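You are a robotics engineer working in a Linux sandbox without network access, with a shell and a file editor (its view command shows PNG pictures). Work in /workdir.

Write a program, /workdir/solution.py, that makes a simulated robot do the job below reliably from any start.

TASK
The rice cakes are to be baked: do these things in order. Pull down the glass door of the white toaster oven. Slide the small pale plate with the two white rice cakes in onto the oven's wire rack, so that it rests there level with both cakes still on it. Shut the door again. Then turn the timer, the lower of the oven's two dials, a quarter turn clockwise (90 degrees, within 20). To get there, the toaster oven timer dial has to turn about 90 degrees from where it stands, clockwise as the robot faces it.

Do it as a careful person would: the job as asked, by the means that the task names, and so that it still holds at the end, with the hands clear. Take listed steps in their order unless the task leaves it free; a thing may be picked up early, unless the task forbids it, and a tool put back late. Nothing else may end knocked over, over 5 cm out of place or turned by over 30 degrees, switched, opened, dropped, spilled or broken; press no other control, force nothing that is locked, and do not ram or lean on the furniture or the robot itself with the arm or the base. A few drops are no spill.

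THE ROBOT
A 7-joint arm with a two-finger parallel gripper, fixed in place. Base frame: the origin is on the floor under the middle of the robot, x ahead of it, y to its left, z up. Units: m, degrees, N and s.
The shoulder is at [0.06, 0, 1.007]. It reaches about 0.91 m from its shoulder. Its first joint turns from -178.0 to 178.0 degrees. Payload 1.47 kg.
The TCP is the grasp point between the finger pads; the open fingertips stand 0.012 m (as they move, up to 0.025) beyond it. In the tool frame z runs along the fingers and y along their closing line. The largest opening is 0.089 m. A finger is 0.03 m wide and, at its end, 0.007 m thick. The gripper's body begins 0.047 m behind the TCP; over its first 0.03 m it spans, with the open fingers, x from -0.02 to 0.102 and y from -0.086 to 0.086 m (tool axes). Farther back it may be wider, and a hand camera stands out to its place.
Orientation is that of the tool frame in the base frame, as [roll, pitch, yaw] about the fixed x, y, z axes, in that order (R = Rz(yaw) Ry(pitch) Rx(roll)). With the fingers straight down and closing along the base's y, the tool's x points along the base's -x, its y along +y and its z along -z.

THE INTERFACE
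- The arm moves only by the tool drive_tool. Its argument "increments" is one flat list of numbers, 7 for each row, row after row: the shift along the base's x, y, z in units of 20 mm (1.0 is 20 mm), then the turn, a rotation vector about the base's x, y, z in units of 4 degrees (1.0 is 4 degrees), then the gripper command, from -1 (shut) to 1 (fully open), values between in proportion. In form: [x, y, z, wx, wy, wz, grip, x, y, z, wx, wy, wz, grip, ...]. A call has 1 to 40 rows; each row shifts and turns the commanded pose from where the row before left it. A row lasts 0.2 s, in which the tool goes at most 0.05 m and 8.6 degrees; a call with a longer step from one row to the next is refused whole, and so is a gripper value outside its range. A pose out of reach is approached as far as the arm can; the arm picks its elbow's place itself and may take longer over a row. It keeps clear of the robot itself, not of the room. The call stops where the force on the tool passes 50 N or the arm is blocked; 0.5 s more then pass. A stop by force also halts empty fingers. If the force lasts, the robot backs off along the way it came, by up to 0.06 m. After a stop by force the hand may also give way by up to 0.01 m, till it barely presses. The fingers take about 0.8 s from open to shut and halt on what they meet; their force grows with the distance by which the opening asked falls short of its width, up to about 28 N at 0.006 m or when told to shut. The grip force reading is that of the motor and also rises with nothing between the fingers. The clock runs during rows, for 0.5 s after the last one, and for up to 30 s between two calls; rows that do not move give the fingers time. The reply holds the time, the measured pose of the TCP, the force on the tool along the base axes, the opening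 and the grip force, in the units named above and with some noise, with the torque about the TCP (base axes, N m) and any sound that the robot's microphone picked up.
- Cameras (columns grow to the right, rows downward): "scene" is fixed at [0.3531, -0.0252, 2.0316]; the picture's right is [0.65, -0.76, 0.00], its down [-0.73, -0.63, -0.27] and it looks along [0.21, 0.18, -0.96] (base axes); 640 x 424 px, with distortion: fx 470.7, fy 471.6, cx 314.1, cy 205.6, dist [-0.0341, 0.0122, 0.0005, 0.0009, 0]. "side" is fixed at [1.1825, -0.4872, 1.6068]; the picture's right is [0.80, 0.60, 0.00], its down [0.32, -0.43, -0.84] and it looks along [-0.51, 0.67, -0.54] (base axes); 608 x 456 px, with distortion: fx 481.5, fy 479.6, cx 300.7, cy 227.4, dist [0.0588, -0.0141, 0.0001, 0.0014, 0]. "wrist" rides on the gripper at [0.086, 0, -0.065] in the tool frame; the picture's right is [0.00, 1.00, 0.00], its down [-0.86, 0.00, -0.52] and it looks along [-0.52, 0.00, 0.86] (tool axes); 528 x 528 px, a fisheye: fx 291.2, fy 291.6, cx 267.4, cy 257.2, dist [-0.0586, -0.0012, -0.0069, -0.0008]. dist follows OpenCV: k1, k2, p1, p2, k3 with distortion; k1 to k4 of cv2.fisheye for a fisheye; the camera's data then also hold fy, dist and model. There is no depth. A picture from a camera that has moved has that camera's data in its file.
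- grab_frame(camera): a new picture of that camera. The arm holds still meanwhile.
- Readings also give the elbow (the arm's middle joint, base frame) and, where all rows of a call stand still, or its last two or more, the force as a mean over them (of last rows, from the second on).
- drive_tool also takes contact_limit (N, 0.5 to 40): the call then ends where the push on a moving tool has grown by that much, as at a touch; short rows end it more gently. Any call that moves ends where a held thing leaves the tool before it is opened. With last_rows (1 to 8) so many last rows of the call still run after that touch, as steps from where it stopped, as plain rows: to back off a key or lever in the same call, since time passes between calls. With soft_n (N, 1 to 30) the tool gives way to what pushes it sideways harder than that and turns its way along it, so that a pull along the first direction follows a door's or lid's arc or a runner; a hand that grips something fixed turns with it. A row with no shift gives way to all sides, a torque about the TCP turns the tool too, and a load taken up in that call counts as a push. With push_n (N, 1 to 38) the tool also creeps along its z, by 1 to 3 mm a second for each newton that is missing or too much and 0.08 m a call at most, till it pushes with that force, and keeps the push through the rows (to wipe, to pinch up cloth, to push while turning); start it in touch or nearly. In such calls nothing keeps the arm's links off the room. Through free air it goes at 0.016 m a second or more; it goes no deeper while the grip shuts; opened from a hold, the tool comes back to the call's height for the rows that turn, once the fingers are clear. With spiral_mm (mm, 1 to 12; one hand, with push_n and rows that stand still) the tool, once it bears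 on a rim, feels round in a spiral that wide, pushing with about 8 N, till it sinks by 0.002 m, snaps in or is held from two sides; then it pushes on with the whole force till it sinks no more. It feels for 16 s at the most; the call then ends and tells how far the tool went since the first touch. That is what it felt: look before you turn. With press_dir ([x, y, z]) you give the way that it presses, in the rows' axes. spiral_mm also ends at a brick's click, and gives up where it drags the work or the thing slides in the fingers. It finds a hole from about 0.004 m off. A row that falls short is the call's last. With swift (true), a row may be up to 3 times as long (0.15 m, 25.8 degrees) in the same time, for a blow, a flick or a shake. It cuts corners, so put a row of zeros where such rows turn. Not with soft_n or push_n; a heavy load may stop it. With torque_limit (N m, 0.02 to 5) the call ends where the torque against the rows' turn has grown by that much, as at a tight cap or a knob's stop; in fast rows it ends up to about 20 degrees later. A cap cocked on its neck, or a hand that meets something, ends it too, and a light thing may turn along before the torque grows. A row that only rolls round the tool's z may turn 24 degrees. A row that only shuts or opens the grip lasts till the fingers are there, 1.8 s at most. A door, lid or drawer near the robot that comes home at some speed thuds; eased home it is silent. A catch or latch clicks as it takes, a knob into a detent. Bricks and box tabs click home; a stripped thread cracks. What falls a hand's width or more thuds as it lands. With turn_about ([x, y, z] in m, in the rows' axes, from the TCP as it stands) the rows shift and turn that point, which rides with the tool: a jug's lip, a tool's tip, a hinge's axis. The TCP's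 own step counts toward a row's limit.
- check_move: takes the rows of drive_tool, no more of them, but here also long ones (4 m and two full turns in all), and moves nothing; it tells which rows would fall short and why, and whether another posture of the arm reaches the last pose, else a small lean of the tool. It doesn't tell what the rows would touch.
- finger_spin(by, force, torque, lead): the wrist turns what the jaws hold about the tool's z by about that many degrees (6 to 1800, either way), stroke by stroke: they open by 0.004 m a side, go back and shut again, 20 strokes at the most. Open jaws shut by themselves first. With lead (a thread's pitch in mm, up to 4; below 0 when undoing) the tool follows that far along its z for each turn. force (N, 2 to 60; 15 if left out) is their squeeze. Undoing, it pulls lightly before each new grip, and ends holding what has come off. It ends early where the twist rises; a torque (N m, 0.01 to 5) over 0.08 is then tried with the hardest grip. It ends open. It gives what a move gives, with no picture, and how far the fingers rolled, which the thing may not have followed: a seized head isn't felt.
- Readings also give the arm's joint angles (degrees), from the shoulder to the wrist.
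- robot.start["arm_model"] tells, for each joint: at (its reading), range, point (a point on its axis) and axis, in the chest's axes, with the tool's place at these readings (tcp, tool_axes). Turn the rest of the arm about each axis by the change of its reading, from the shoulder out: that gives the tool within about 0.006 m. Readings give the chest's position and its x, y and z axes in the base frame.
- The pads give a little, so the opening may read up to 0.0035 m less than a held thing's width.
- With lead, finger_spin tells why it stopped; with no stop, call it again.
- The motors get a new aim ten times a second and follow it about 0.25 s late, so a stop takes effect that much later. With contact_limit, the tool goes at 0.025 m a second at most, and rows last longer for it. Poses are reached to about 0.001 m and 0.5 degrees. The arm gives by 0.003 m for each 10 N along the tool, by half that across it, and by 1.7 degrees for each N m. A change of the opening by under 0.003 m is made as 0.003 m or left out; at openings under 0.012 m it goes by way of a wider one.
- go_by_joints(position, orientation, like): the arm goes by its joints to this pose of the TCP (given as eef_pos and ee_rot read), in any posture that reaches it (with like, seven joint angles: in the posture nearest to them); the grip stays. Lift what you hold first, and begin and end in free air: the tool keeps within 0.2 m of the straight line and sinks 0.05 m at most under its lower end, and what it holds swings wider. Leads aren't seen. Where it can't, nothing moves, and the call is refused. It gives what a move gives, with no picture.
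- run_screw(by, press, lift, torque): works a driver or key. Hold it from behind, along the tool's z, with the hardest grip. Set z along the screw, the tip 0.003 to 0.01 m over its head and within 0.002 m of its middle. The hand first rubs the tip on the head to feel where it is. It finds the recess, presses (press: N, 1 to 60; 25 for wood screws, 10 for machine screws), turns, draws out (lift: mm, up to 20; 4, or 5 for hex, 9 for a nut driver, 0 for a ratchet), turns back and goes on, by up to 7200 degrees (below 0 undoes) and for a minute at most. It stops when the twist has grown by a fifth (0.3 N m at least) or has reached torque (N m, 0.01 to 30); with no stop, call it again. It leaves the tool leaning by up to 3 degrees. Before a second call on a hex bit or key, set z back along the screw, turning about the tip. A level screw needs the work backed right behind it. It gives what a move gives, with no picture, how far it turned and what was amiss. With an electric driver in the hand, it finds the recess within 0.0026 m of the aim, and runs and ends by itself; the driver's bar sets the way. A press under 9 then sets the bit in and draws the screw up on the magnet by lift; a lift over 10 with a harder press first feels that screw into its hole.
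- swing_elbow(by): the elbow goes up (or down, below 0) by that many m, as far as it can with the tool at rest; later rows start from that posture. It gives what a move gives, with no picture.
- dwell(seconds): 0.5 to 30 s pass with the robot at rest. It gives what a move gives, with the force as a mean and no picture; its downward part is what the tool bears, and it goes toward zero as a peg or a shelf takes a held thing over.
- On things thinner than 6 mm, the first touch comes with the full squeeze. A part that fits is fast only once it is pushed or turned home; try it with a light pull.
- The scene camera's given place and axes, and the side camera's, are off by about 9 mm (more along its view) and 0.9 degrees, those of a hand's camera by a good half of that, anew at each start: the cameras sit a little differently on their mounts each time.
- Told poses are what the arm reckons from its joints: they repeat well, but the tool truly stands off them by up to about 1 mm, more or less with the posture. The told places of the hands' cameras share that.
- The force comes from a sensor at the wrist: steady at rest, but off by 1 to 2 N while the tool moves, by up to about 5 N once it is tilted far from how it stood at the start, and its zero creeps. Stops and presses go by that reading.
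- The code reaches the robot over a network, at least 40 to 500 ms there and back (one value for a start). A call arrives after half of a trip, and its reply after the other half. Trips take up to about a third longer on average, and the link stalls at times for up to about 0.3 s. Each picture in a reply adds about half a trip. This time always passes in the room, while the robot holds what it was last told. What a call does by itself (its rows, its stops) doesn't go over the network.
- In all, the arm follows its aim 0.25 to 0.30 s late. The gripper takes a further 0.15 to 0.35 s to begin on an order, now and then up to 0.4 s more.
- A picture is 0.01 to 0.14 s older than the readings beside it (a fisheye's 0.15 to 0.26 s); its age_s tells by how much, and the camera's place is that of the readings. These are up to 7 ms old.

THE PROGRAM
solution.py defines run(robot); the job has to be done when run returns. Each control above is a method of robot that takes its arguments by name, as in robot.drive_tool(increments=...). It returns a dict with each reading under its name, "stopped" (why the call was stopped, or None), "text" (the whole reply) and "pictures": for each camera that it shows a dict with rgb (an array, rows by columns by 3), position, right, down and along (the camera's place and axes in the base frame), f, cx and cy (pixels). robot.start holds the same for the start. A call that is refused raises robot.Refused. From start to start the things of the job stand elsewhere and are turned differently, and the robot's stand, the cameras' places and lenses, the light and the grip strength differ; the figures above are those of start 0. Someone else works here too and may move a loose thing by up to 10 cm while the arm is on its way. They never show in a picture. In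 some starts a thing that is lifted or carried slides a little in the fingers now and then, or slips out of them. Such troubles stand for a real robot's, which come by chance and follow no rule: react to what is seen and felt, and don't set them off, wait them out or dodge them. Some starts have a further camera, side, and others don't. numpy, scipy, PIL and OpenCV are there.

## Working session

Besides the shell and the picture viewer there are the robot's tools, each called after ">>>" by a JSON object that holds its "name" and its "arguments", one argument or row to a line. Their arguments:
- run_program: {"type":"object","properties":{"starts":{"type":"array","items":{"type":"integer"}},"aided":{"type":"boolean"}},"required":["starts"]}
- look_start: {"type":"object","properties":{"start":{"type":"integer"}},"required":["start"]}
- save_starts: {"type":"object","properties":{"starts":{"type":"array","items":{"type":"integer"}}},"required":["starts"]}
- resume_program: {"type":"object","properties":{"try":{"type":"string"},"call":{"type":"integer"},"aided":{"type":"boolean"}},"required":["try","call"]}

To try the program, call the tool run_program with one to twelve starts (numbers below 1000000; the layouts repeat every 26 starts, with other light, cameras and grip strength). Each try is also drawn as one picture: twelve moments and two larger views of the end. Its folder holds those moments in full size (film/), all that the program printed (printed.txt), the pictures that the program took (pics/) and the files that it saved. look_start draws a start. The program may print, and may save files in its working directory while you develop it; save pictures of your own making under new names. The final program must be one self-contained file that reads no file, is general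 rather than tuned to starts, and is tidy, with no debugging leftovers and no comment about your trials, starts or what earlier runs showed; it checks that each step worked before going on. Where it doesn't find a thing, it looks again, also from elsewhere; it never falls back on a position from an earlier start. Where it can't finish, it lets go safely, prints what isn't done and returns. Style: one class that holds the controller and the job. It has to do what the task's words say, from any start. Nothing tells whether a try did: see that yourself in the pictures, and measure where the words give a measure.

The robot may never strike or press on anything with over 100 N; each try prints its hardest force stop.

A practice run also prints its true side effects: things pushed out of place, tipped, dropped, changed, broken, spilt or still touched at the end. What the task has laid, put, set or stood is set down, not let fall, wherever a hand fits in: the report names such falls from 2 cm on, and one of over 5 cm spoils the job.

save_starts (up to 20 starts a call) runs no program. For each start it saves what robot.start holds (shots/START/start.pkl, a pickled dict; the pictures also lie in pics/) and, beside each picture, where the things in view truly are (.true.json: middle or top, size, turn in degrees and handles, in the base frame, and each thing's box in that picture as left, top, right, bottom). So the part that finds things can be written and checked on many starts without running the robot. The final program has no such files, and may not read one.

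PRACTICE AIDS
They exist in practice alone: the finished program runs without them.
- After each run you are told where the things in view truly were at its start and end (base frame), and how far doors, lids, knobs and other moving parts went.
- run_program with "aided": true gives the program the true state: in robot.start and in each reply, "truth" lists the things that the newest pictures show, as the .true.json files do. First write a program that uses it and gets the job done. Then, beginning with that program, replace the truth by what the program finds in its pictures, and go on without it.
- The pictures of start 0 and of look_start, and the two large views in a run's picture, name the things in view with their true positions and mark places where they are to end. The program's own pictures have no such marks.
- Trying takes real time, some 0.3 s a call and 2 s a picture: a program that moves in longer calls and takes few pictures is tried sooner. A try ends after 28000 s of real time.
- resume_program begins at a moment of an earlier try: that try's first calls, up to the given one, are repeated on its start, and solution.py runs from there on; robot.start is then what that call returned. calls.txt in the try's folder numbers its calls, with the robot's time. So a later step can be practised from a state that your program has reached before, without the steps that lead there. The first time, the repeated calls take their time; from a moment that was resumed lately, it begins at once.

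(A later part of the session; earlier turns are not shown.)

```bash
            raise RuntimeError("the arm did not get through (%s)" % (self.reply["stopped"] or "it fell short"))

    def jaws(self, opening):
        self.grip = float(np.clip(2 * opening / FULL_OPENING - 1, -1, 1))
        self.read(self.robot.drive_tool(increments=[0.0] * 6 + [self.grip]))
        return self.reply["opening"]

    def take(self, thing, least, most):
        if not least < self.jaws(0.0) < most:
            raise RuntimeError("the %s is not between the fingers" % thing)

    # ---- Choosing the arm's posture ----

    def kinematics(self, joints):
        """For each row of joint angles: the tool's pose, and a point on each joint's axis and that axis."""
        count = len(joints)
        rotation, shift = np.tile(np.eye(3), (count, 1, 1)), np.zeros((count, 3))
        points, axes = [], []
        for point, axis, angles in zip(self.joint_points, self.joint_axes, np.radians(joints - self.rest_joints).T):
            points.append(rotation @ point + shift)
            axes.append(rotation @ axis)
            cross = np.cross(np.eye(3), axis)
            sine, cosine = np.sin(angles)[:, None, None], np.cos(angles)[:, None, None]
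            rotation = rotation @ (np.eye(3) + sine * cross + (1 - cosine) * (cross @ cross))
            shift = points[-1] - rotation @ point
        tool = np.tile(np.eye(4), (count, 1, 1))
        tool[:, :3, :3] = rotation @ self.rest_tool[:3, :3]
        tool[:, :3, 3] = rotation @ self.rest_tool[:3, 3] + shift
        return tool, np.stack(points, 1), np.stack(axes, 1)

    def follow(self, joints, goal, rounds):
        """Leads postures to a pose by the least joint motion, as the arm does. Also gives how far they miss it."""
        for _ in range(rounds):
            tool, points, axes = self.kinematics(joints)
            twist = Rotation.from_matrix(goal[:3, :3] @ tool[:, :3, :3].transpose(0, 2, 1)).as_rotvec()
            error = np.hstack([goal[:3, 3] - tool[:, :3, 3], 0.2 * twist])
            columns = np.concatenate([np.cross(axes, tool[:, None, :3, 3] - points), 0.2 * axes], axis=2)
            normal = columns.transpose(0, 2, 1) @ columns + 3e-5 * np.eye(6)
            change = (columns @ np.linalg.solve(normal, error[..., None]))[..., 0]
            change /= np.maximum(1, np.abs(change).max(axis=1, keepdims=True) / 0.4)
            joints = np.clip(joints + np.degrees(change), *self.joint_range)
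        return joints, np.linalg.norm(error, axis=1)

    def leeway(self, joints, with_hand=False):
        """How far postures keep from the room, the robot itself and the joints' limits: 1 is ample, 0 is none."""
        tool, points, axes = self.kinematics(joints)
        shoulder, elbow, wrist = points[:, 0], points[:, 3], points[:, 4]
        forearm = wrist - 0.34 * axes[:, 4]
        hand = [tool[:, :3, 3] + tool[:, :3, :3] @ offset for offset in HAND_BALLS[:, :3]]
        balls = np.stack([elbow, forearm, (forearm + wrist) / 2, wrist, *hand], 1)
        radii = np.r_[0.09, 0.06, 0.07, 0.07, HAND_BALLS[:, 3]]
        count = len(radii) if with_hand else 5
        by_oven = apply(np.linalg.inv(self.oven), balls[:, :count])
        boxes = ROOM_BOXES + [CLUTTER_BOX] * with_hand + [OPEN_DOOR_BOX] * self.door_is_down
        gaps = [box_distance(by_oven, box) - radii[:count] for box in boxes]
        gaps += [box_distance(balls, box) - radii for box in (STAND_BOX, MAST_BOX)]
        gaps.append(box_distance((shoulder + 2 * elbow)[:, None] / 3, MAST_BOX) - 0.07)
        for end in (shoulder - 0.27 * Z, points[:, 2]):
            gaps.append(segment_distance(balls[:, 3:], shoulder[:, None], end[:, None]) - 0.06 - radii[3:])
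        limits = np.minimum(joints - self.joint_range[0], self.joint_range[1] - joints) / [20, 20, 20, 12, 20, 20, 20]
        return np.minimum(np.hstack(gaps).min(axis=1) / 0.05, limits.min(axis=1))

    def rate_path(self, joints, path):
        """The least leeway that each posture meets while the tool follows the path from its first pose on."""
        joints, worst = joints.copy(), np.minimum(1, self.leeway(joints))
        for goal in divided(path[0], path[1:], 0.025, 8):
            alive = worst > 0
            if not alive.any():
                break
            moved, miss = self.follow(joints[alive], self.oven @ goal, 3)
            calm = 2 - np.abs(moved - joints[alive]).max(axis=1) / 20
            worst[alive] = np.minimum.reduce([worst[alive], self.leeway(moved), calm, 1.5 - miss / 0.001])
            joints[alive] = moved
        return worst

    def rate_change(self, start, end):
        """The least leeway on the even ways between postures, not counting that their ends may be near things."""
        start, end = np.broadcast_arrays(np.atleast_2d(start), end)
        lack = [np.maximum(0, 1 - self.leeway(joints, True)) for joints in (start, end)]
        worst = np.ones(len(end))
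        for part in np.linspace(0.03, 0.97, 30):
            excused = lack[0] * (1 - part) ** 6 + lack[1] * part ** 6
            worst = np.minimum(worst, self.leeway(start + part * (end - start), True) + excused)
        return worst

    def plan(self, path):
        """The leeway of the best posture for the path, and the postures that lead there, that one included."""
        seeds = np.vstack([self.joints, self.random.uniform(*self.joint_range, (400, 7))])
        joints, miss = self.follow(seeds, self.oven @ path[0], 40)
        joints = joints[miss < 3e-4]
        if not len(joints):
            return -np.inf, []
        on_path = self.rate_path(joints, path)
        effort = np.abs(joints - self.joints).sum(axis=1) / 1500
        leeway = np.minimum(on_path, self.rate_change(self.joints, joints))
        best, ideal = np.argmax(np.minimum(leeway, 0.9) - effort), np.argmax(np.minimum(on_path, 0.9) - effort)
        if leeway[best] < min(0.6, on_path[ideal] - 0.1):
            vias = np.clip((self.joints + joints[ideal]) / 2 + self.random.normal(0, 30, (200, 7)), *self.joint_range)
            detour = np.minimum.reduce([self.rate_change(self.joints, vias), self.rate_change(vias, joints[[ideal]]),
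                                        self.leeway(vias, True), np.full(len(vias), on_path[ideal])])
            via = np.argmax(detour - np.abs(2 * vias - self.joints - joints[ideal]).sum(axis=1) / 3000)
            if detour[via] > leeway[best] + 0.1:
                return detour[via], [vias[via], joints[ideal]]
        return leeway[best], [joints[best]]

    def change_posture(self, joints):
        """Goes by the joints, in legs that are short enough to keep to the way that was rated."""
        start = self.joints
        for like in np.linspace(start, joints, 2 + int(np.abs(joints - start).max() / 22))[1:]:
            goal = self.kinematics(like[None])[0][0]
            orientation = Rotation.from_matrix(goal[:3, :3]).as_euler("xyz", degrees=True)
            try:
                self.read(self.robot.go_by_joints(position=goal[:3, 3].tolist(), orientation=orientation.tolist(),
                                                  like=like.tolist()))
            except self.robot.Refused:
                return False
            self.aim = self.tool if self.reply["stopped"] else goal
            if self.reply["stopped"] or np.abs(self.joints - like).max() > 25:
                return False
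        return True

    def in_reach(self, path):
        reply = self.robot.check_move(increments=self.rows([self.oven @ goal for goal in path]))
        return reply["text"].startswith("every row is in reach")

    def prepare(self, ways, path_of):
        """Picks the first of the ways that the arm can follow with ease, else the best, and goes to its first pose."""
        for _ in range(4):
            rated = []
            for way in ways:
                rated.append((*self.plan(path_of(way)), way))
                if rated[-1][0] > 0.6:
                    break
            leeway, postures, way = max(rated, key=lambda entry: entry[0])
            if leeway <= 0:
                break
            if all(self.change_posture(joints) for joints in postures) and self.in_reach(path_of(way)):
                return way
        raise RuntimeError("no posture of the arm reaches there")

    # ---- Seeing ----

    def photo(self, camera="wrist"):
        """A picture at rest. Its blue channel tells white things best from the wooden counter."""
        self.read(self.robot.dwell(seconds=0.5))
        picture = self.robot.grab_frame(camera=camera)["pictures"][camera]
        blue = cv2.GaussianBlur(picture["rgb"][..., 2].astype(np.float32), (0, 0), 0.8)
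        return dict(picture, blue=blue, pose=camera_pose(picture), on_hand=camera == "wrist",
                    opening=self.reply["opening"])

    def view_pose(self, eye, target, roll):
        """The tool pose that puts the hand camera at eye, with the target in the picture above the fingers."""
        sight = np.subtract(target, eye)
        pitch, yaw = np.degrees([np.arctan2(-sight[2], np.hypot(*sight[:2])), np.arctan2(-sight[0], sight[1])])
        return pose(eye, facing(pitch, yaw, roll) @ turn("z", 90) @ turn("x", -12)) @ np.linalg.inv(self.mount)

    def looks(self, views):
        """Yields the target and a picture of the hand camera for each of the views that the arm can take."""
        for eye, target, rolls in views:
            try:
                self.prepare(rolls, lambda roll: [self.view_pose(eye, target, roll)])
            except RuntimeError:
                continue
            yield target, self.photo()

    def camera(self, picture):
        return picture["pose"] @ self.mount_error if picture["on_hand"] else picture["pose"]

    def pixels(self, picture, points):
        """Where points in the camera's axes lie in its picture, and whether they show there."""
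        x, y, z = np.moveaxis(points, -1, 0)
        k = picture["dist"]
        radius = np.hypot(x, y) + 1e-9
        angle = np.arctan2(radius, z)
        if picture["model"] == "fisheye":
            scale = angle * np.polyval([*k[::-1], 1], angle ** 2) / radius
            across, down = x * scale, y * scale
        else:
            across, down = x / z, y / z
            square = across ** 2 + down ** 2
            scale = np.polyval([k[4], k[1], k[0], 1], square) + 2 * (k[2] * down + k[3] * across)
            across, down = across * scale + k[3] * square, down * scale + k[2] * square
        pixels = np.stack([picture["f"] * across + picture["cx"], picture["fy"] * down + picture["cy"]], -1)
        size = np.array(picture["blue"].shape[::-1])
        seen = (angle < 1.05) & (np.abs(pixels - size / 2) < size / 2 - 4).all(-1)
        if picture["on_hand"] and picture["opening"] is not None:
            seen &= self.clear_of_hand(points, picture["opening"])
        return pixels, seen

    def clear_of_hand(self, points, opening):
        """Whether the hand camera sees points, given in its axes, past the gripper."""
        mount = self.mount @ self.mount_error
        eye, ray = mount[:3, 3], points @ mount[:3, :3].T
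        part = (0.018 - eye[0]) / np.minimum(ray[..., 0], -1e-9)
        _, aside, ahead = np.moveaxis(eye + part[..., None] * ray, -1, 0)
        width = opening / 2 + np.interp(ahead, [-0.045, -0.015, 0.025], [0.1, 0.03, 0.016])
        between_fingers = (ahead > -0.005) & (np.abs(aside) < 0.35 * opening - 0.006)
        return (part > 1) | (ahead > 0.032) | (np.abs(aside) > width) | between_fingers

    def contrast(self, pictures, outline, places, width):
        """For each place (base frame) of the outline: how much lighter its bright side is than its dark one."""
        sides = outline[:, 0] + width * np.array([1, -1])[:, None, None] * outline[:, 2]
        total = 0
        for picture in pictures:
            relative = np.linalg.inv(self.camera(picture)) @ places
            points = sides.reshape(-1, 3) @ relative[:, :3, :3].transpose(0, 2, 1) + relative[:, None, :3, 3]
            pixels, seen = self.pixels(picture, points.reshape(-1, *sides.shape))
            column, row = np.moveaxis(np.where(seen[..., None], pixels + 0.5, 0).astype(int), -1, 0)
            light = np.log(picture["blue"][row, column] + 10)
            total += (np.tanh(light[:, 0] - light[:, 1]) * seen.all(1)).mean(1)
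        return total

    def search(self, pictures, outline, place, guesses, scatter, widths):
        """Narrows guessed nudges of a place down to the one where the outline stands out best. Gives its contrast."""
        for width in widths:
            score = self.contrast(pictures, outline, self.oven @ place @ nudge(guesses), width)
            best = guesses[np.argsort(-score)[:100]]
            guesses = np.repeat(best, 20, axis=0) + self.random.normal(0, width / 3, (20 * len(best), 6)) * scatter
        return place @ nudge(best[0]), score.max()

    def around(self, span, count):
        return self.random.uniform(-1, 1, (count, 6)) * span

    def fit(self, pictures, outline, place, spread, reaches, calibrate=False, fingers=False):
        """Pulls an outline from its place onto the edges in the pictures. Also gives the share that lies on edges.

        With calibrate the hand camera's mount is corrected too, if asked with the help of the open fingers.
        """
        scale = np.r_[spread, MOUNT_SPREAD * calibrate]
        views = [(picture, outline, self.oven @ place, 1) for picture in pictures]
        if fingers:
            views.append((dict(pictures[0], pose=self.mount, opening=None), OPEN_FINGERS, np.eye(4), 0))

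        def image_of(view, points, change):
            picture, _, anchor, loose = view
            camera = self.camera(picture) @ nudge(change[6:] * scale[6:])
            placed = anchor @ nudge(change[:6] * scale[:6] * loose)
            return self.pixels(picture, apply(np.linalg.inv(camera) @ placed, points))

        def match(view, change, reach):
            picture, edges, anchor, _ = view
            eye = apply(np.linalg.inv(anchor), picture["pose"][:3, 3])
            points, along, bright, _ = edges[((eye - edges[:, 0]) * edges[:, 3]).sum(1) > 0].transpose(1, 0, 2)
            pixels, seen = image_of(view, points, change)
            along, bright = (image_of(view, points + 1e-4 * way, change)[0] - pixels for way in (along, bright))
            normals = along @ [[0, 1], [-1, 0]] / np.linalg.norm(along, axis=1, keepdims=True)
            normals *= np.sign((bright * normals).sum(1, keepdims=True))
            offsets, rise = strongest_rise(picture["blue"], pixels, normals, reach)
            good = seen & (rise > 0.03)
            return view, points[good], normals[good], (pixels + offsets[:, None] * normals)[good], seen.sum()

        def misses(change):
            return np.concatenate([((image_of(view, points, change)[0] - found) * normals).sum(1)
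                                   for view, points, normals, found, _ in matches])

        change = np.zeros(12)
        for reach in reaches:
            matches = [match(view, change, reach) for view in views]
            change = least_squares(lambda guess: np.r_[np.arcsinh(misses(guess) * 6 / reach), guess], change).x
        support = (np.abs(misses(change)) < 1.5).sum() / max(20, sum(entry[-1] for entry in matches))
        self.mount_error = self.mount_error @ nudge(change[6:] * scale[6:])
        return place @ nudge(change[:6] * scale[:6]), support

    # ---- Finding the oven ----

    def spot_oven(self):
        """Finds the oven roughly, anywhere around the robot. The arm swings aside if it hides the view."""
        self.oven, self.mount_error = np.eye(4), np.eye(4)
        pivot = pose(self.joint_points[0])
        for swing in (0, 25, -25, -25):
            if swing:
                self.move(*[pivot @ pose((0, 0, 0), turn("z", swing * part)) @ np.linalg.inv(pivot) @ self.tool
                            for part in (0.25, 0.5, 0.75, 1)])
            pictures = [self.photo(camera) for camera in self.robot.start["pictures"]]
            bearing, squared, height, skew = self.random.uniform((-180, 0.12, 0.8, -60), (180, 1, 0.9, 60), (60000, 4)).T
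            ground = np.sqrt(squared) * np.exp(1j * np.radians(bearing))
            guesses = np.column_stack([ground.real, ground.imag, height, 0 * skew, 0 * skew, bearing - 90 + skew])
            place, score = self.search(pictures, OVEN_BODY, np.eye(4), guesses, (1, 1, 1, 0, 0, 200),
                                       (0.04, 0.04, 0.03, 0.02, 0.015, 0.01, 0.007))
            if score > 0.42:
                self.oven = place
                return pictures
        raise RuntimeError("it is not in sight")

    def find_oven(self):
        """Measures the oven's place, and the hand camera's mount with it, from several sides."""
        overview, pictures = self.spot_oven(), []
        spread = (0.02, 0.02, 0.02, 0, 0, 2)
        for _, picture in self.looks(OVEN_VIEWS):
            pictures.append(picture)
            if len(pictures) <= 2:
                guesses = self.around((0.06, 0.06, 0.07, 0, 0, 4), 8000)
                self.oven = self.oven @ self.search(overview + 3 * pictures, OVEN_BODY, np.eye(4), guesses,
                                                    (1, 1, 1, 0, 0, 100), (0.02, 0.015, 0.01, 0.007, 0.005))[0]
            self.oven = self.oven @ self.fit(pictures, OVEN_FRONT, np.eye(4), spread, (16, 12, 8, 5, 3),
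                                             calibrate=len(pictures) > 2)[0]
        if len(pictures) < 3:
            raise RuntimeError("the arm cannot look at it from enough sides")
        place, support = self.fit(pictures, OVEN_FRONT, np.eye(4), spread, (9, 6, 4, 3), calibrate=True, fingers=True)
        self.oven = self.oven @ place
        if support < 0.7:
            raise RuntimeError("its outline does not fit the pictures")

    # ---- The door ----

    @staticmethod
    def bar_pose(way, angle):
        """The tool on the door's bar. The bar turns between the pads, and a yawed hand keeps the wrist off the base."""
        side, yaw, roll = way
        place = HINGE + turn("x", angle) @ (BAR + 0.06 * side * X - HINGE)
        pitch = np.interp(angle, [35, DOOR_OPEN], [30, np.interp(yaw, [16, 38], [5, -5])])
        yaw = np.interp(angle, [25, 55], [min(yaw, 20), yaw])
        return backed(pose(place, turn("x", -pitch) @ facing(0, side * yaw, roll)), 0.008)

    def bar_angle(self):
        """The door's angle, as the tool on its bar tells it."""
        held, shut = backed(self.here, -0.008)[:3, 3] - HINGE, BAR - HINGE
        return np.degrees(np.arctan2(-held[1], held[2]) - np.arctan2(-shut[1], shut[2]))

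    def arc(self, way, start, end):
        return [self.bar_pose(way, angle) for angle in np.linspace(start, end, 2 + int(abs(end - start) / 4))]

    def off_bar(self, way, angle):
        """From the bar back, up and to a place from which the hand camera sees the door."""
        back = backed(self.bar_pose(way, angle), 0.03)
        clear = shifted(back, -0.028 * Y)
        raised = shifted(clear, min(0.13, 0.29 - clear[2, 3]) * Z)
        pitched = turn("x", np.interp(angle, [35, DOOR_OPEN], [0, -25])) @ clear[:3, :3]
        return [back, clear, raised, pose((clear[0, 3], -0.17, 0.29), pitched)]

    def swing_door(self, end):
        """Takes the door by its bar to an angle: gripped near the latch, else loosely caged between the fingers."""
        start = self.door
        shoulder = apply(np.linalg.inv(self.oven), self.joint_points[0])
        near = 1 if shoulder[0] < BAR[0] else -1
        ways = [(side, yaw, roll) for yaw in (0, 12, 24, 38, 48) for side in (near, -near) for roll in (-90, 90)]
        self.door_is_down = True
        way = self.prepare(ways, lambda way: (self.off_bar(way, start)[::-1] + self.arc(way, start, end)
                                              + self.off_bar(way, end)))
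        self.jaws(0.03)
        try:
            self.travel(*self.off_bar(way, start)[2:0:-1])
            self.travel(self.off_bar(way, start)[0], self.bar_pose(way, start), step=0.005, contact_limit=10)
            self.take("door's bar", 0.007, 0.017)
            if end > start:
                self.travel(*self.arc(way, start, max(start, 22)), step=0.008)
                self.jaws(0.02)
                self.travel(*self.arc(way, max(start, 22), end + 0.5), step=0.008, settle=2)
            else:
                self.jaws(0.02)
                self.travel(*self.arc(way, start, min(start, 12)), step=0.008)
                self.jaws(0.0)
                self.travel(*self.arc(way, min(start, 12), end - 0.4), step=0.003, settle=2)
            self.take("door's bar", 0.007, 0.017)
        finally:
            self.door = float(np.clip(self.bar_angle(), 0, DOOR_OPEN))
            self.jaws(0.03)
            self.move(*self.off_bar(way, self.door)[:2], step=0.012)
            self.move(*self.off_bar(way, self.door)[2:])
            picture = self.photo()
        self.door_is_down = end > 0

    door_is_down = False

    # ---- The plate ----

    @staticmethod
    def rim_pose(roll, pitch=WALL_SLOPE, lift=0.0):
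        """The tool on the plate's near rim, in the plate's frame."""
        place = NEAR_RIM + lift * turn("x", -pitch) @ Z
        return backed(pose(place, facing(pitch, 0, roll)), FINGER_LENGTH - 0.019)

    def approach(self, foot, way):
        """Tool poses from above the plate to its rim."""
        yaw, _, roll = way
        grasp = upright(foot, yaw) @ self.rim_pose(roll, WALL_SLOPE + 3, 0.005)
        return [shifted(backed(grasp, 0.05), 0.08 * Z), backed(grasp, 0.04), grasp]

    @staticmethod
    def route(foot, way):
        """Poses of the plate from over its place, around the oven's corner, to the cavity's mouth and over the rack."""
        yaw, carry_yaw, _ = way
        x, y, z = RACK + 0.012 * Z
        return [upright(foot + (0.01, 0, 0.02), yaw), upright((foot[0] + 0.01, -0.135, z), (yaw + carry_yaw) / 2),
                upright((0.17, -0.135, z), carry_yaw), upright((0.05, -0.12, z), carry_yaw),
                upright((x, -0.08, z), carry_yaw / 2), upright((x, 0.02, z), 0), upright((x, y, z), 0)]

    def plate_path(self, foot, way):
        return self.approach(foot, way) + [plate @ self.rim_pose(way[2]) for plate in self.route(foot, way)]

    def plate_ways(self, foot):
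        """The grips of the plate that keep the hand off the oven."""
        def gap(way):
            return min((box_distance(apply(tool, HAND_BALLS[:, :3]), OVEN_BOX) - HAND_BALLS[:, 3]).min()
                       for tool in self.plate_path(foot, way)[:5])

        ways = [(yaw, carry_yaw, roll) for roll in (90, -90) for yaw in (0, 10, -15, 20, -30, -45)
                for carry_yaw in (0, 25, 45, -25)]
        return [way for way in ways if gap(way) > 0.005]

    def plate_near(self, picture, foot, span):
        """The place of the plate that stands near foot, or None."""
        place, _ = self.search([picture], PLATE_RIM, pose(foot), self.around((span, span, 0, 0, 0, 0), 5000),
                               (1, 1, 0, 0, 0, 0), (0.012, 0.008, 0.005))
        place, support = self.fit([picture], PLATE_RIM, place, (0.01, 0.01, 0, 0, 0, 0), (6, 4, 3))
        return place[:3, 3] if support > 0.5 else None

    def find_plate(self):
        for target, picture in self.looks(PLATE_VIEWS):
            foot = self.plate_near(picture, target, 0.2)
            if foot is not None:
                return foot
        raise RuntimeError("the plate is not in sight")

    def reach_plate(self):
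        """Brings the open fingers before the rim, following the plate if it is moved. Gives its place and the way."""
        foot = self.find_plate()
        self.jaws(0.02)
        for _ in range(4):
            way = self.prepare(self.plate_ways(foot), lambda way: self.plate_path(foot, way))
            above, before, _ = self.approach(foot, way)
            seen = self.plate_near(self.photo(), foot, 0.12)
            if seen is not None and np.linalg.norm(seen - foot) < 0.02:
                foot = seen
                got_there = self.move(self.approach(foot, way)[1], step=0.005, contact_limit=4)
                seen = self.plate_near(self.photo(), foot, 0.12)
                if got_there and seen is not None and np.linalg.norm(seen - foot) < 0.02:
                    return seen, way
                self.travel(above)
            foot = self.find_plate() if seen is None else seen
        raise RuntimeError("the hand did not get to the plate's rim")

    def check_hold(self):
        """Measures how the plate sits in the fingers."""
        picture = self.photo()
        if not 0.0015 < picture["opening"] < 0.007:
            raise RuntimeError("the plate has left the fingers")
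        expected = self.here @ np.linalg.inv(self.hold)
        place, support = self.fit([picture], PLATE_RIM, expected, (0.01, 0.01, 0.01, 5, 5, 0), (16, 10, 6, 4, 3))
        if support < 0.5:
            raise RuntimeError("the plate does not sit right in the fingers")
        self.hold = np.linalg.inv(place) @ self.here

    def carry(self, *plates, **options):
        return self.move(*[plate @ self.hold for plate in plates], **options)

    def let_go(self):
        """Opens the fingers and draws them low over the rim and away."""
        self.hold = None
        self.jaws(0.014)
        start = self.here
        back = -np.r_[start[:2, 2], 0] / np.linalg.norm(start[:2, 2])
        self.move(*[shifted(start, distance * back + rise * Z)
                    for distance, rise in ((0, 0.003), (0.02, 0.011), (0.06, 0.011))], step=0.004)
        self.move(shifted(start, 0.14 * back + 0.1 * Z))

    def load_plate(self):
        foot, way = self.reach_plate()
        route = self.route(foot, way)
        try:
            self.travel(self.approach(foot, way)[1], step=0.005)
            self.move(self.approach(foot, way)[2], step=0.005, contact_limit=4)
            self.take("plate's rim", 0.0015, 0.007)
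            self.hold = self.rim_pose(way[2])
            self.photo()
            self.carry(route[0], step=0.005)
            self.check_hold()
            self.carry(*route[1:5], step=0.02)
            self.check_hold()
            self.carry(*route[5:], step=0.005, contact_limit=4)
            self.photo()
            self.move(shifted(self.here, -0.025 * Z), step=0.001, contact_limit=3)
        finally:
            self.let_go()
        picture = self.photo()
        place, support = self.fit([picture], PLATE_RIM, pose(RACK), (0.01, 0.01, 0.01, 5, 5, 0), (10, 6, 4, 3))

    # ---- The timer ----

    @staticmethod
    def dial_pose(way, angle, gap=0.0):
        """The tool astride the timer's ridge, with the fingertips that far from the dial's face."""
        pitch, roll = way
        return backed(pose(TIMER - gap * Y, turn("y", angle) @ facing(pitch, 0, roll)), FINGER_LENGTH)

    def dial_path(self, way, start, end):
        before = shifted(self.dial_pose((way[0] + 10, way[1]), start, 0.08), 0.03 * Z)
        return [before, self.dial_pose(way, start, 0.03), *[self.dial_pose(way, angle)
                for angle in np.linspace(start, end, 10)], self.dial_pose(way, end, 0.06)]

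    def timer_angle(self, picture):
        """The clockwise angle of the timer's white mark from upright, or None."""
        place, score = self.search([picture], TIMER_MARK, pose(TIMER), self.around((0.002, 0, 0.002, 0, 180, 0), 8000),
                                   (0.5, 0, 0.5, 0, 3000, 0), (0.0015, 0.0013, 0.0013))
        return np.degrees(np.arctan2(place[0, 2], place[2, 2])) if score > 0.3 else None

    def set_timer(self):
        start, end = 0.0, 93.0
        way = self.prepare([(pitch, roll) for pitch in (0, 15) for roll in (0, 180)],
                           lambda way: self.dial_path(way, start, end))
        self.jaws(0.022)
        self.travel(self.dial_pose(way, start, 0.03))
        self.timer_angle(self.photo())
        try:
            self.move(self.dial_pose(way, start, -0.006), step=0.002, contact_limit=3)
            gap = self.dial_pose(way, start)[1, 3] - self.here[1, 3] + 0.002
            self.travel(self.dial_pose(way, start, gap))
            self.take("timer's ridge", 0.005, 0.013)
            self.travel(*[self.dial_pose(way, angle, gap) for angle in np.linspace(start, end, 10)], angle=4, settle=2)
        finally:
            self.jaws(0.022)
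            self.move(shifted(self.here, -0.06 * Y), step=0.015)
        self.timer_angle(self.photo())


def run(robot):
    Baker(robot).run()
E
cat > spy.py <<'E'


import sys, pickle
np.set_printoptions(precision=1, suppress=True, linewidth=200)
LOG = open('log.txt', 'w')
def log(*a): print(*a, file=LOG, flush=True)
class Spy:
    def __init__(s, robot):
        s.r = robot; s.start = robot.start; s.Refused = robot.Refused; s.T = {}; s.b = None; s.n = 0; s.note(robot.start); s.shots = []
        if 'wrist' not in (s.start.get('pictures') or {}):
            s.start = dict(s.start); s.start['pictures'] = {}
            for cam in ('scene', 'wrist'):
                rep = robot.grab_frame(camera=cam); s.note(rep); s.start['pictures'].update(rep['pictures'])
    def note(s, rep):
        tr = rep.get('truth') or []
        s.fresh = tr
        for t in tr: s.T[t['name']] = t
    def __getattr__(s, name):
        def call(**kw):
            s.n += 1
            try: rep = getattr(s.r, name)(**kw)
            except s.Refused as e:
                log(s.n, 'REFUSED', name, e); raise
            s.note(rep)
            who = sys._getframe(1)
            while who.f_code.co_name in ('move', 'travel', 'jaws', 'change_posture', 'prepare', 'in_reach', 'looks', 'photo', 'take', 'carry', '<genexpr>', '<listcomp>') and who.f_back: who = who.f_back
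            tag = f'{s.n} {who.f_code.co_name}:{name[:5]}'
            if name == 'grab_frame':
                log(tag, kw['camera'], s.state())
                if s.b is not None: s.shots.append(dict(n=s.n, who=who.f_code.co_name, camera=kw['camera'], picture=rep['pictures'][kw['camera']], truth=s.fresh, oven=s.b.oven, true_oven=s.true_oven(), mount=s.b.mount, mount_error=s.b.mount_error, tool=s.b.tool, opening=s.b.reply['opening'], hold=s.b.hold))
            elif name == 'dwell' and kw['seconds'] < 0.6: pass
            elif 'eef_pos' in rep and s.b is not None:
                O = s.b.oven; L = apply(np.linalg.inv(O), rep['eef_pos']) * 1000
                extra = [l for l in rep['text'].split('\n') if not l.startswith(('time', 'eef', 'ee_', 'wrist_f', 'ft_', 'opening', 'gripper', 'joint', 'elbow', 'chest', 'mean force', 'truth'))]
                dev = f" dev={np.abs(np.array(kw['like'])-rep['joint angles']).max():.0f}" if 'like' in kw else ''
                log(f"{tag} t={rep['time']} L={L} F={O[:3,:3].T@rep['wrist_force']} T={O[:3,:3].T@rep['ft_torque']*100} o={rep['opening']*1000:.1f} q={np.round(rep['joint angles']).astype(int).tolist()}{dev} {' '.join(extra)}")
            elif name == 'check_move' and not rep['text'].startswith('every'): log(tag, rep['text'])
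            return rep
        return call
    def true_oven(s):
        d = s.T.get('toaster oven door')
        if d is None: return None
        a = np.array(d['axis']); a /= np.linalg.norm(a)
        return pose([d['pivot'][0], d['pivot'][1], 0.85], np.array([a, [-a[1], a[0], 0], [0, 0, 1]]).T)
    def state(s):
        if s.true_oven() is None: return ''
        I = np.linalg.inv(s.true_oven()); out = []
        for t in s.fresh:
            if t['name'] == 'small plate': out.append(f"plate {apply(I, t['centre']) * 1000} tilt {t['tilt']}")
            if t['name'] == 'toaster oven door': out.append(f"door {t['now']}")
            if t['name'] == 'toaster oven timer dial': out.append(f"dial {t['now']}")
        return 'TRUE ' + ' '.join(out)
def show(P):
    s, r = between(np.eye(4), P); return f'{s*1000} {r}'
class Logged(Baker):
    def plan(s, path):
        r = super().plan(path); log('   plan', round(r[0], 2), len(r[1])); return r
    def prepare(s, ways, path_of):
        w = super().prepare(ways, path_of); log('   WAY', w); return w
    def search(s, *a, **k):
        r = super().search(*a, **k); log('   search', show(r[0]), 'score', round(r[1], 2)); return r
    def fit(s, *a, **k):
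        r = super().fit(*a, **k); log('   fit', show(r[0]), 'support', round(r[1], 2)); return r
    def find_oven(s):
        super().find_oven(); T = s.robot.true_oven()
        log('   OVEN err', show(np.linalg.inv(T) @ s.oven) if T is not None else show(s.oven), 'mount', show(s.mount_error))
    def attempt(s, name, step):
        log('== ', name); ok = super().attempt(name, step); log('== ', name, ok); return ok
def run(robot):
    spy = Spy(robot); b = Logged(spy); spy.b = b
    try: b.run()
    finally: pickle.dump(dict(shots=spy.shots, start=spy.start), open('shots.pkl', 'wb'))
E
cat final.py spy.py > solution.py; python -c "import solution"; rm -f log.txt
cat > t10.py <<'E'
import final,pickle,time,geo
from final import *
from t4 import S
np.set_printoptions(precision=1,suppress=True,linewidth=200)
class R: pass
def mk(i,start=None):
    r=R(); r.start=start or pickle.load(open(f'shots/{i}/start.pkl','rb')); b=Baker(r); O,F=geo.frame(S[i%26]); b.oven=pose(O,F); return b
if __name__=='__main__':
  for i in (0,4,6,8):
    b=mk(i)
    for way in [(p,r) for p in (0,15) for r in (0,180)]:
        P=b.dial_path(way,0,93); J,m=b.follow(b.random.uniform(*b.joint_range,(400,7)),b.oven@P[0],40); J=J[m<3e-4]
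        print(S[i],'dial',way,b.rate_path(J,P).max().round(2),end=' | ')
    b.door_is_down=True; print()
    for yaw in (0,12,24,38,48):
      for side in (1,-1):
        for roll in (-90,90):
            way=(side,yaw,roll); P=b.off_bar(way,0)[::-1]+b.arc(way,0,88)+b.off_bar(way,88); J,m=b.follow(b.random.uniform(*b.joint_range,(400,7)),b.oven@P[0],40); J=J[m<3e-4]
            v=b.rate_path(J,P).max()
            if v>0: print(way,v.round(2),end=' ')
    print()
E
python t10.py
```

```text
A dial (0, 0) 1.0 | A dial (0, 180) 1.0 | A dial (15, 0) 1.0 | A dial (15, 180) 1.0 | 
(1, 0, -90) 0.8 (1, 0, 90) 0.74 (1, 12, -90) 0.89 (1, 12, 90) 1.0 (1, 24, -90) 1.0 (1, 24, 90) 1.0 (1, 38, -90) 1.0 (1, 38, 90) 1.0 (-1, 38, -90) 0.33 (1, 48, -90) 0.91 (1, 48, 90) 1.0 (-1, 48, -90) 0.58 
B dial (0, 0) 1.0 | B dial (0, 180) 1.0 | B dial (15, 0) 1.0 | B dial (15, 180) 0.53 | 
(1, 0, -90) 1.0 (1, 0, 90) 1.0 (-1, 0, -90) 1.0 (-1, 0, 90) 0.42 (1, 12, -90) 1.0 (1, 12, 90) 0.73 (-1, 12, -90) 1.0 (-1, 12, 90) 0.14 (1, 24, -90) 0.38 (-1, 24, -90) 1.0 (1, 38, 90) 0.48 (-1, 38, -90) 1.0 (1, 48, -90) 0.61 (1, 48, 90) 0.71 
C dial (0, 0) 0.7 | C dial (0, 180) 0.6 | C dial (15, 0) 1.0 | C dial (15, 180) 0.77 | 
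(-1, 38, -90) 0.66 (1, 48, -90) 0.49 (1, 48, 90) 0.28 (-1, 48, -90) 0.74 
D dial (0, 0) 1.0 | D dial (0, 180) 1.0 | D dial (15, 0) 1.0 | D dial (15, 180) 1.0 | 
(1, 0, -90) 0.14 (1, 0, 90) 0.71 (-1, 0, -90) 0.7 (-1, 0, 90) 0.2 (1, 12, -90) 0.6 (1, 12, 90) 1.0 (-1, 12, -90) 1.0 (-1, 12, 90) 0.77 (1, 24, -90) 1.0 (1, 24, 90) 1.0 (-1, 24, -90) 1.0 (-1, 24, 90) 1.0 (1, 38, -90) 1.0 (1, 38, 90) 1.0 (-1, 38, -90) 1.0 (-1, 38, 90) 1.0 (1, 48, -90) 1.0 (1, 48, 90) 1.0 (-1, 48, -90) 1.0 (-1, 48, 90) 1.0 
```

>>> {"name": "run_program", "arguments": {
  "starts": [0,6],
  "aided": true
}}

```text
start 0: the program ran to its end; ended at 167 s after 130 calls; force stops 0; side effects: none; picture: runs/014_start0/film.png
truly, at the start (base frame, m): toaster oven door middle [0.564, 0.336, 0.988], turned to -0.0 degrees (shut 0.0, open 88.0); small plate middle [0.951, 0.156, 0.862], turned -157.0 degrees; toaster oven timer dial middle [0.703, 0.178, 0.94], turned to 0.0 degrees (shut 0.0, open 270.0); bottle cap middle [0.403, 0.545, 1.045], turned -45.0 degrees; empty tea bottle middle [0.403, 0.545, 0.95], turned -45.0 degrees
truly, at the end (base frame, m): toaster oven door middle [0.482, 0.254, 0.876], turned to 88.0 degrees (shut 0.0, open 88.0); small plate middle [0.642, 0.419, 0.975], turned -156.0 degrees; toaster oven rack top [0.667, 0.445, 0.962], turned -45.0 degrees; toaster oven timer dial middle [0.703, 0.178, 0.94], turned to 0.0 degrees (shut 0.0, open 270.0); toaster oven temperature dial middle [0.703, 0.178, 1.035], turned to 0.0 degrees (shut 0.0, open 270.0); hard rice cake middle [0.624, 0.411, 0.975], turned -156.0 degrees; hard rice cake middle [0.666, 0.43, 0.975], turned -156.0 degrees; bottle cap middle [0.403, 0.545, 1.045],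 turned -45.0 degrees; empty tea bottle middle [0.403, 0.545, 0.95], turned -45.0 degrees
truly, parts that move: toaster oven door turns from 0 (shut) to 88 (open) degrees: -0 at the start, -0 to 88 on the way, 88 at the end; toaster oven timer dial turns from 0 (shut) to 270 (open) degrees: 0 at the start, 0 to 0 on the way, 0 at the end; toaster oven temperature dial turns from 0 (shut) to 270 (open) degrees: 0 at the start, 0 to 0 on the way, 0 at the end; seasoning drawer slides from 0 (shut) to 328 (open) mm: 0 at the start, 0 to 0 on the way, 0 at the end; kitchen timer minute key slides from 0 (shut) to 2 (open) mm: -0 at the start, -0 to -0 on the way, -0 at the end; rice cooker stop button slides from 0 (shut) to 2 (open) mm: -0 at the start, -0 to -0 on the way, -0 at the end; kitchen timer seconds key slides from 0 (shut) to 2 (open) mm: -0 at the start, -0 to -0 on the way, -0 at the end; lunch box drawer slides from 0 (shut) to 328 (open) mm: 0 at the start, 0 to 0 on the way, 0 at the end
Could not shut the door: no posture of the arm reaches there.
Could not shut the door: no posture of the arm reaches there.
Could not shut the door: no posture of the arm reaches there.
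Not done: shut the door, turn the timer.

start 6: the program ran to its end; ended at 252 s after 173 calls; force stops 0; side effects: none; picture: runs/014_start6/film.png
truly, at the start (base frame, m): toaster oven door middle [0.352, 0.478, 0.988], turned to -0.0 degrees (shut 0.0, open 88.0); small plate middle [0.653, 0.312, 0.862], turned -159.0 degrees; toaster oven timer dial middle [0.491, 0.319, 0.94], turned to 0.0 degrees (shut 0.0, open 270.0); bottle cap middle [0.191, 0.686, 1.045], turned -45.0 degrees
truly, at the end (base frame, m): toaster oven door middle [0.352, 0.478, 0.988], turned to -0.0 degrees (shut 0.0, open 88.0); small plate middle [0.433, 0.561, 0.975], turned -158.0 degrees; toaster oven timer dial middle [0.491, 0.319, 0.94], turned to 0.0 degrees (shut 0.0, open 270.0); toaster oven temperature dial middle [0.491, 0.319, 1.035], turned to 0.0 degrees (shut 0.0, open 270.0); hard rice cake middle [0.414, 0.554, 0.975], turned -158.0 degrees; hard rice cake middle [0.456, 0.571, 0.975], turned -158.0 degrees
truly, parts that move: toaster oven door turns from 0 (shut) to 88 (open) degrees: -0 at the start, -0 to 88 on the way, -0 at the end; toaster oven timer dial turns from 0 (shut) to 270 (open) degrees: 0 at the start, 0 to 0 on the way, 0 at the end; toaster oven temperature dial turns from 0 (shut) to 270 (open) degrees: 0 at the start, 0 to 0 on the way, 0 at the end; seasoning drawer slides from 0 (shut) to 328 (open) mm: 0 at the start, 0 to 0 on the way, 0 at the end; kitchen timer minute key slides from 0 (shut) to 2 (open) mm: -0 at the start, -0 to -0 on the way, -0 at the end; rice cooker stop button slides from 0 (shut) to 2 (open) mm: -0 at the start, -0 to -0 on the way, -0 at the end; snack drawer slides from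 0 (shut) to 328 (open) mm: 0 at the start, 0 to 0 on the way, 0 at the end; dish dryer timer turns from 0 (shut) to 180 (open) degrees: 0 at the start, 0 to 0 on the way, 0 at the end
Could not turn the timer: no posture of the arm reaches there.
Could not turn the timer: no posture of the arm reaches there.
Could not turn the timer: no posture of the arm reaches there.
Not done: turn the timer.
```

```bash
cd /workdir && sed -E 's/ T=\[[^]]*\]//' runs/014_start0/log.txt | grep -v "go_by.*dev=[0-9] " | cut -c1-190 | uniq -c | cut -c5- | head -130
```

```text
  1 ==  find the oven
  1 2 spot_oven:grab_ scene TRUE door -0.0 plate [362.  145.7  12. ] tilt 0 dial 0.0
  1 4 spot_oven:grab_ wrist TRUE door -0.0 plate [362.  145.7  12. ] tilt 0 dial 0.0
  1 6 spot_oven:grab_ side TRUE door -0.0 plate [362.  145.7  12. ] tilt 0 dial 0.0
  1    search [611.9 320.9 862.8] [  0.    0.  -43.8] score 0.74
  1    plan 1.0 1
  1    WAY 0
  1 13 find_oven:grab_ wrist TRUE door -0.0 plate [362.  145.7  12. ] tilt 0 dial 0.0
  1    search [ -8.9 -21.4 -13.8] [ 0.  0. -1.] score 1.55
  1    fit [-5.6 -1.7  6.4] [ 0.   0.  -0.9] support 0.96
  1    plan 1.0 1
  1    WAY -90
  1 18 find_oven:grab_ wrist TRUE door -0.0 plate [362.  145.7  12. ] tilt 0 dial 0.0
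  1    search [  6.9  -5.1 -12.1] [0. 0. 1.] score 2.09
  1    fit [-7.1  4.4  1.8] [ 0.   0.  -1.4] support 0.7
  1    plan 1.0 1
  1    WAY 90
  1 26 find_oven:grab_ wrist TRUE door -0.0 plate [362.  145.7  12. ] tilt 0 dial 0.0
  1    fit [8.9 0.1 5.3] [0.  0.  1.2] support 0.98
  1    plan 1.0 1
  1    WAY 0
  1 35 find_oven:grab_ wrist TRUE door -0.0 plate [362.  145.7  12. ] tilt 0 dial 0.0
  1    fit [ 0.1 -0.6  0.2] [0.  0.  0.1] support 0.98
  1    fit [-0.4  2.1 -1. ] [ 0.   0.  -0.2] support 0.95
  1    OVEN err [-0.1 -0.  -0.4] [ 0.  0. -0.] mount [3.6 3.1 3.4] [-0.1  0.6 -0.3]
  1 ==  find the oven True
  1 ==  open the door
  1    plan 0.86 1
  1    WAY (1, 0, -90)
  1 48 swing_door:drive t=51.5 L=[  18.1 -170.   290.1] F=[0.1 0.1 0. ] o=30.4 q=[86, -38, -50, 117, 156, -30, 86] 
  1 49 swing_door:drive t=53.1 L=[  17.9 -105.   246.3] F=[-0.1  0.1  0.2] o=30.4 q=[102, -32, -64, 114, 150, -22, 91] 
  1 50 swing_door:drive t=56.2 L=[ 18.  -51.  232.6] F=[0.  0.  0.1] o=30.4 q=[121, -28, -81, 107, 148, -19, 94] 
  1 51 swing_door:drive t=57.6 L=[ 17.9 -51.  232.6] F=[-0.3  0.3  0.1] o=11.5 q=[121, -28, -81, 107, 148, -19, 94] 
  1 52 swing_door:drive t=60.8 L=[  18.1 -124.7  201.1] F=[ 0.4 -0.4  1.9] o=11.5 q=[94, -33, -63, 124, 149, -14, 90] 
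  1 53 swing_door:drive t=62.0 L=[  18.3 -124.4  200.8] F=[-0.2  0.4  0. ] o=20.3 q=[95, -33, -63, 124, 149, -14, 91] 
  1 54 swing_door:drive t=70.1 L=[  18.4 -214.1  -15.4] F=[-0.3 -0.1  0.3] o=20.3 q=[96, -54, -114, 156, 118, 42, 66] 
  1 55 swing_door:drive t=71.5 L=[  18.4 -213.7  -14. ] F=[-0.2  0.1  3.6] o=11.5 q=[96, -54, -114, 156, 118, 42, 66] 
  1 56 swing_door:drive t=73.1 L=[  18.3 -213.7  -14. ] F=[-0.4  0.4  0.1] o=30.4 q=[96, -54, -114, 156, 118, 42, 66] 
  1 57 swing_door:drive t=74.9 L=[  17.8 -271.9  -10.9] F=[-0.4  0.4  0.1] o=30.4 q=[80, -50, -112, 164, 103, 41, 75] 
  1 58 swing_door:drive t=77.9 L=[  17.4 -169.3  290.7] F=[ 0.4  0.1 -0.3] o=30.4 q=[102, -52, -47, 122, 121, -41, 117] 
  1 60 swing_door:grab_ wrist TRUE door 88.0 plate [362.  145.7  12. ] tilt 0 dial 0.0
  1 ==  open the door True
  1 ==  put the plate on the rack
  1    plan 0.94 1
  1    WAY 90
  1 69 find_plate:grab_ wrist TRUE door 88.0 plate [362.  145.7  12. ] tilt 0 dial 0.0
  1    search [365. 149.   0.] [0. 0. 0.] score 0.41
  1    fit [363.6 147.3   0. ] [0. 0. 0.] support 1.0
  1 70 reach_plate:drive t=89.5 L=[344.5 -42.5 227.9] F=[0.1 0.1 0.1] o=20.3 q=[48, 55, -82, 75, 80, 60, 24] 
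  1    plan 0.8 1
  1    WAY (0, 0, 90)
  1 75 reach_plate:grab_ wrist TRUE door 88.0 plate [362.  145.7  12. ] tilt 0 dial 0.0
  1    search [362.5 148.1   0. ] [0. 0. 0.] score 0.44
  1    fit [363.5 146.7   0. ] [0. 0. 0.] support 0.98
  1 76 reach_plate:drive t=98.1 L=[363.   30.8  53.4] F=[ 0.  -0.1  0.2] o=20.3 q=[19, 64, -43, 58, 97, 58, 0] 
  1 78 reach_plate:grab_ wrist TRUE door 88.0 plate [362.  145.7  12. ] tilt 0 dial 0.0
  1    search [366.1 149.3   0. ] [0. 0. 0.] score 0.3
  1    fit [363.4 146.9   0. ] [0. 0. 0.] support 0.98
  1 79 load_plate:drive t=100.5 L=[363.   30.7  53.5] F=[ 0.1 -0.1  0.2] o=20.3 q=[19, 64, -43, 58, 97, 58, 0] 
  1 80 load_plate:drive t=102.7 L=[363.7  62.4  29.8] F=[-0.1  0.1  1.2] o=19.9 q=[15, 72, -42, 45, 97, 56, 5] 
  1 81 load_plate:drive t=103.9 L=[364.   62.4  30. ] F=[0.4 0.4 1. ] o=3.2 q=[15, 72, -42, 45, 98, 56, 5] 
  1 83 load_plate:grab_ wrist TRUE door 88.0 plate [362.7 146.4  13. ] tilt 1 dial 0.0
  1 84 load_plate:drive t=106.7 L=[373.5  59.1  44.3] F=[-0.   0.1 -3.2] o=3.2 q=[13, 71, -40, 44, 99, 56, 4] 
  1 86 check_hold:grab_ wrist TRUE door 88.0 plate [371.2 143.5  29. ] tilt 0 dial 0.0
  1    fit [371.4 147.9  15.5] [ 0.9 -0.6  0. ] support 0.76
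  1 87 load_plate:drive t=116.8 L=[ -40.1 -167.8  151.6] F=[-0.1  0.2 -3. ] o=3.2 q=[63, -30, -25, 154, 86, -4, -7] 
  1 89 check_hold:grab_ wrist TRUE door 88.0 plate [-43.1 -84.1 134. ] tilt 1 dial 0.0
  1    fit [-42.3 -79.1 121. ] [-0.2  0.6  0.1] support 0.98
  1 90 load_plate:drive t=127.5 L=[-40.4  29.3 154.3] F=[-0.2  0.2 -3.4] o=3.2 q=[65, 11, -28, 115, 94, 9, -4] 
  1 92 load_plate:grab_ wrist TRUE door 88.0 plate [-42.4 113.1 136. ] tilt 1 dial 0.0
  1 93 load_plate:drive t=132.6 L=[-40.   29.4 141.2] F=[-0.   0.1 -1.1] o=2.8 q=[64, 13, -27, 115, 101, 10, -10] stopped in row 17: the force on the tool changed by as much as was asked; the co
  1 94 let_go:drive t=134.7 L=[-40.1  29.6 140.2] F=[-0.2 -0.2  0.3] o=14.0 q=[64, 13, -27, 115, 99, 10, -9] 
  1 95 let_go:drive t=138.8 L=[-39.2 -29.8 149.9] F=[-0.2  0.1 -0.1] o=14.0 q=[64, 1, -27, 126, 100, 6, -14] 
  1 96 let_go:drive t=140.4 L=[ -39.3 -110.4  238.3] F=[-0.4 -0.1  0.4] o=14.0 q=[42, -25, -8, 144, 45, 10, 37] 
  1 98 load_plate:grab_ wrist TRUE door 88.0 plate [-42.4 113.1 125. ] tilt 0 dial 0.0
  1    fit [-41.5 114.8 113. ] [1.1 0.1 0. ] support 0.76
  1 ==  put the plate on the rack True
  1 ==  shut the door
  1    plan 0.83 2
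  1 108 swing_door:check would fall short: row 3 (row 3: the arm would meet the robot's body; short by 0.097 m and 0.0 degrees; another posture of the arm reaches the last pose)
  1    plan 0.82 1
  1 110 swing_door:check would fall short: row 3 (row 3: the arm would meet the robot's body; short by 0.106 m and 0.0 degrees; another posture of the arm reaches the last pose)
  1    plan 0.82 1
  1 112 swing_door:check would fall short: row 3 (row 3: the arm would meet the robot's body; short by 0.106 m and 0.0 degrees; another posture of the arm reaches the last pose)
  1    plan 0.82 1
  1 114 swing_door:check would fall short: row 3 (row 3: the arm would meet the robot's body; short by 0.106 m and 0.0 degrees; another posture of the arm reaches the last pose)
  1 ==  shut the door False
  1 ==  shut the door
  1    plan 0.82 1
  1 116 swing_door:check would fall short: row 3 (row 3: the arm would meet the robot's body; short by 0.106 m and 0.0 degrees; another posture of the arm reaches the last pose)
  1    plan 0.82 1
  1 118 swing_door:check would fall short: row 3 (row 3: the arm would meet the robot's body; short by 0.106 m and 0.0 degrees; another posture of the arm reaches the last pose)
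  1    plan 0.82 1
  1 120 swing_door:check would fall short: row 3 (row 3: the arm would meet the robot's body; short by 0.106 m and 0.0 degrees; another posture of the arm reaches the last pose)
  1    plan 0.82 1
  1 122 swing_door:check would fall short: row 3 (row 3: the arm would meet the robot's body; short by 0.106 m and 0.0 degrees; another posture of the arm reaches the last pose)
  1 ==  shut the door False
  1 ==  shut the door
  1    plan 0.82 1
  1 124 swing_door:check would fall short: row 3 (row 3: the arm would meet the robot's body; short by 0.106 m and 0.0 degrees; another posture of the arm reaches the last pose)
  1    plan 0.82 1
  1 126 swing_door:check would fall short: row 3 (row 3: the arm would meet the robot's body; short by 0.106 m and 0.0 degrees; another posture of the arm reaches the last pose)
  1    plan 0.83 1
  1 128 swing_door:check would fall short: row 3 (row 3: the arm would meet the robot's body; short by 0.107 m and 0.0 degrees; another posture of the arm reaches the last pose)
  1    plan 0.82 1
  1 130 swing_door:check would fall short: row 3 (row 3: the arm would meet the robot's body; short by 0.106 m and 0.0 degrees; another posture of the arm reaches the last pose)
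  1 ==  shut the door False
```

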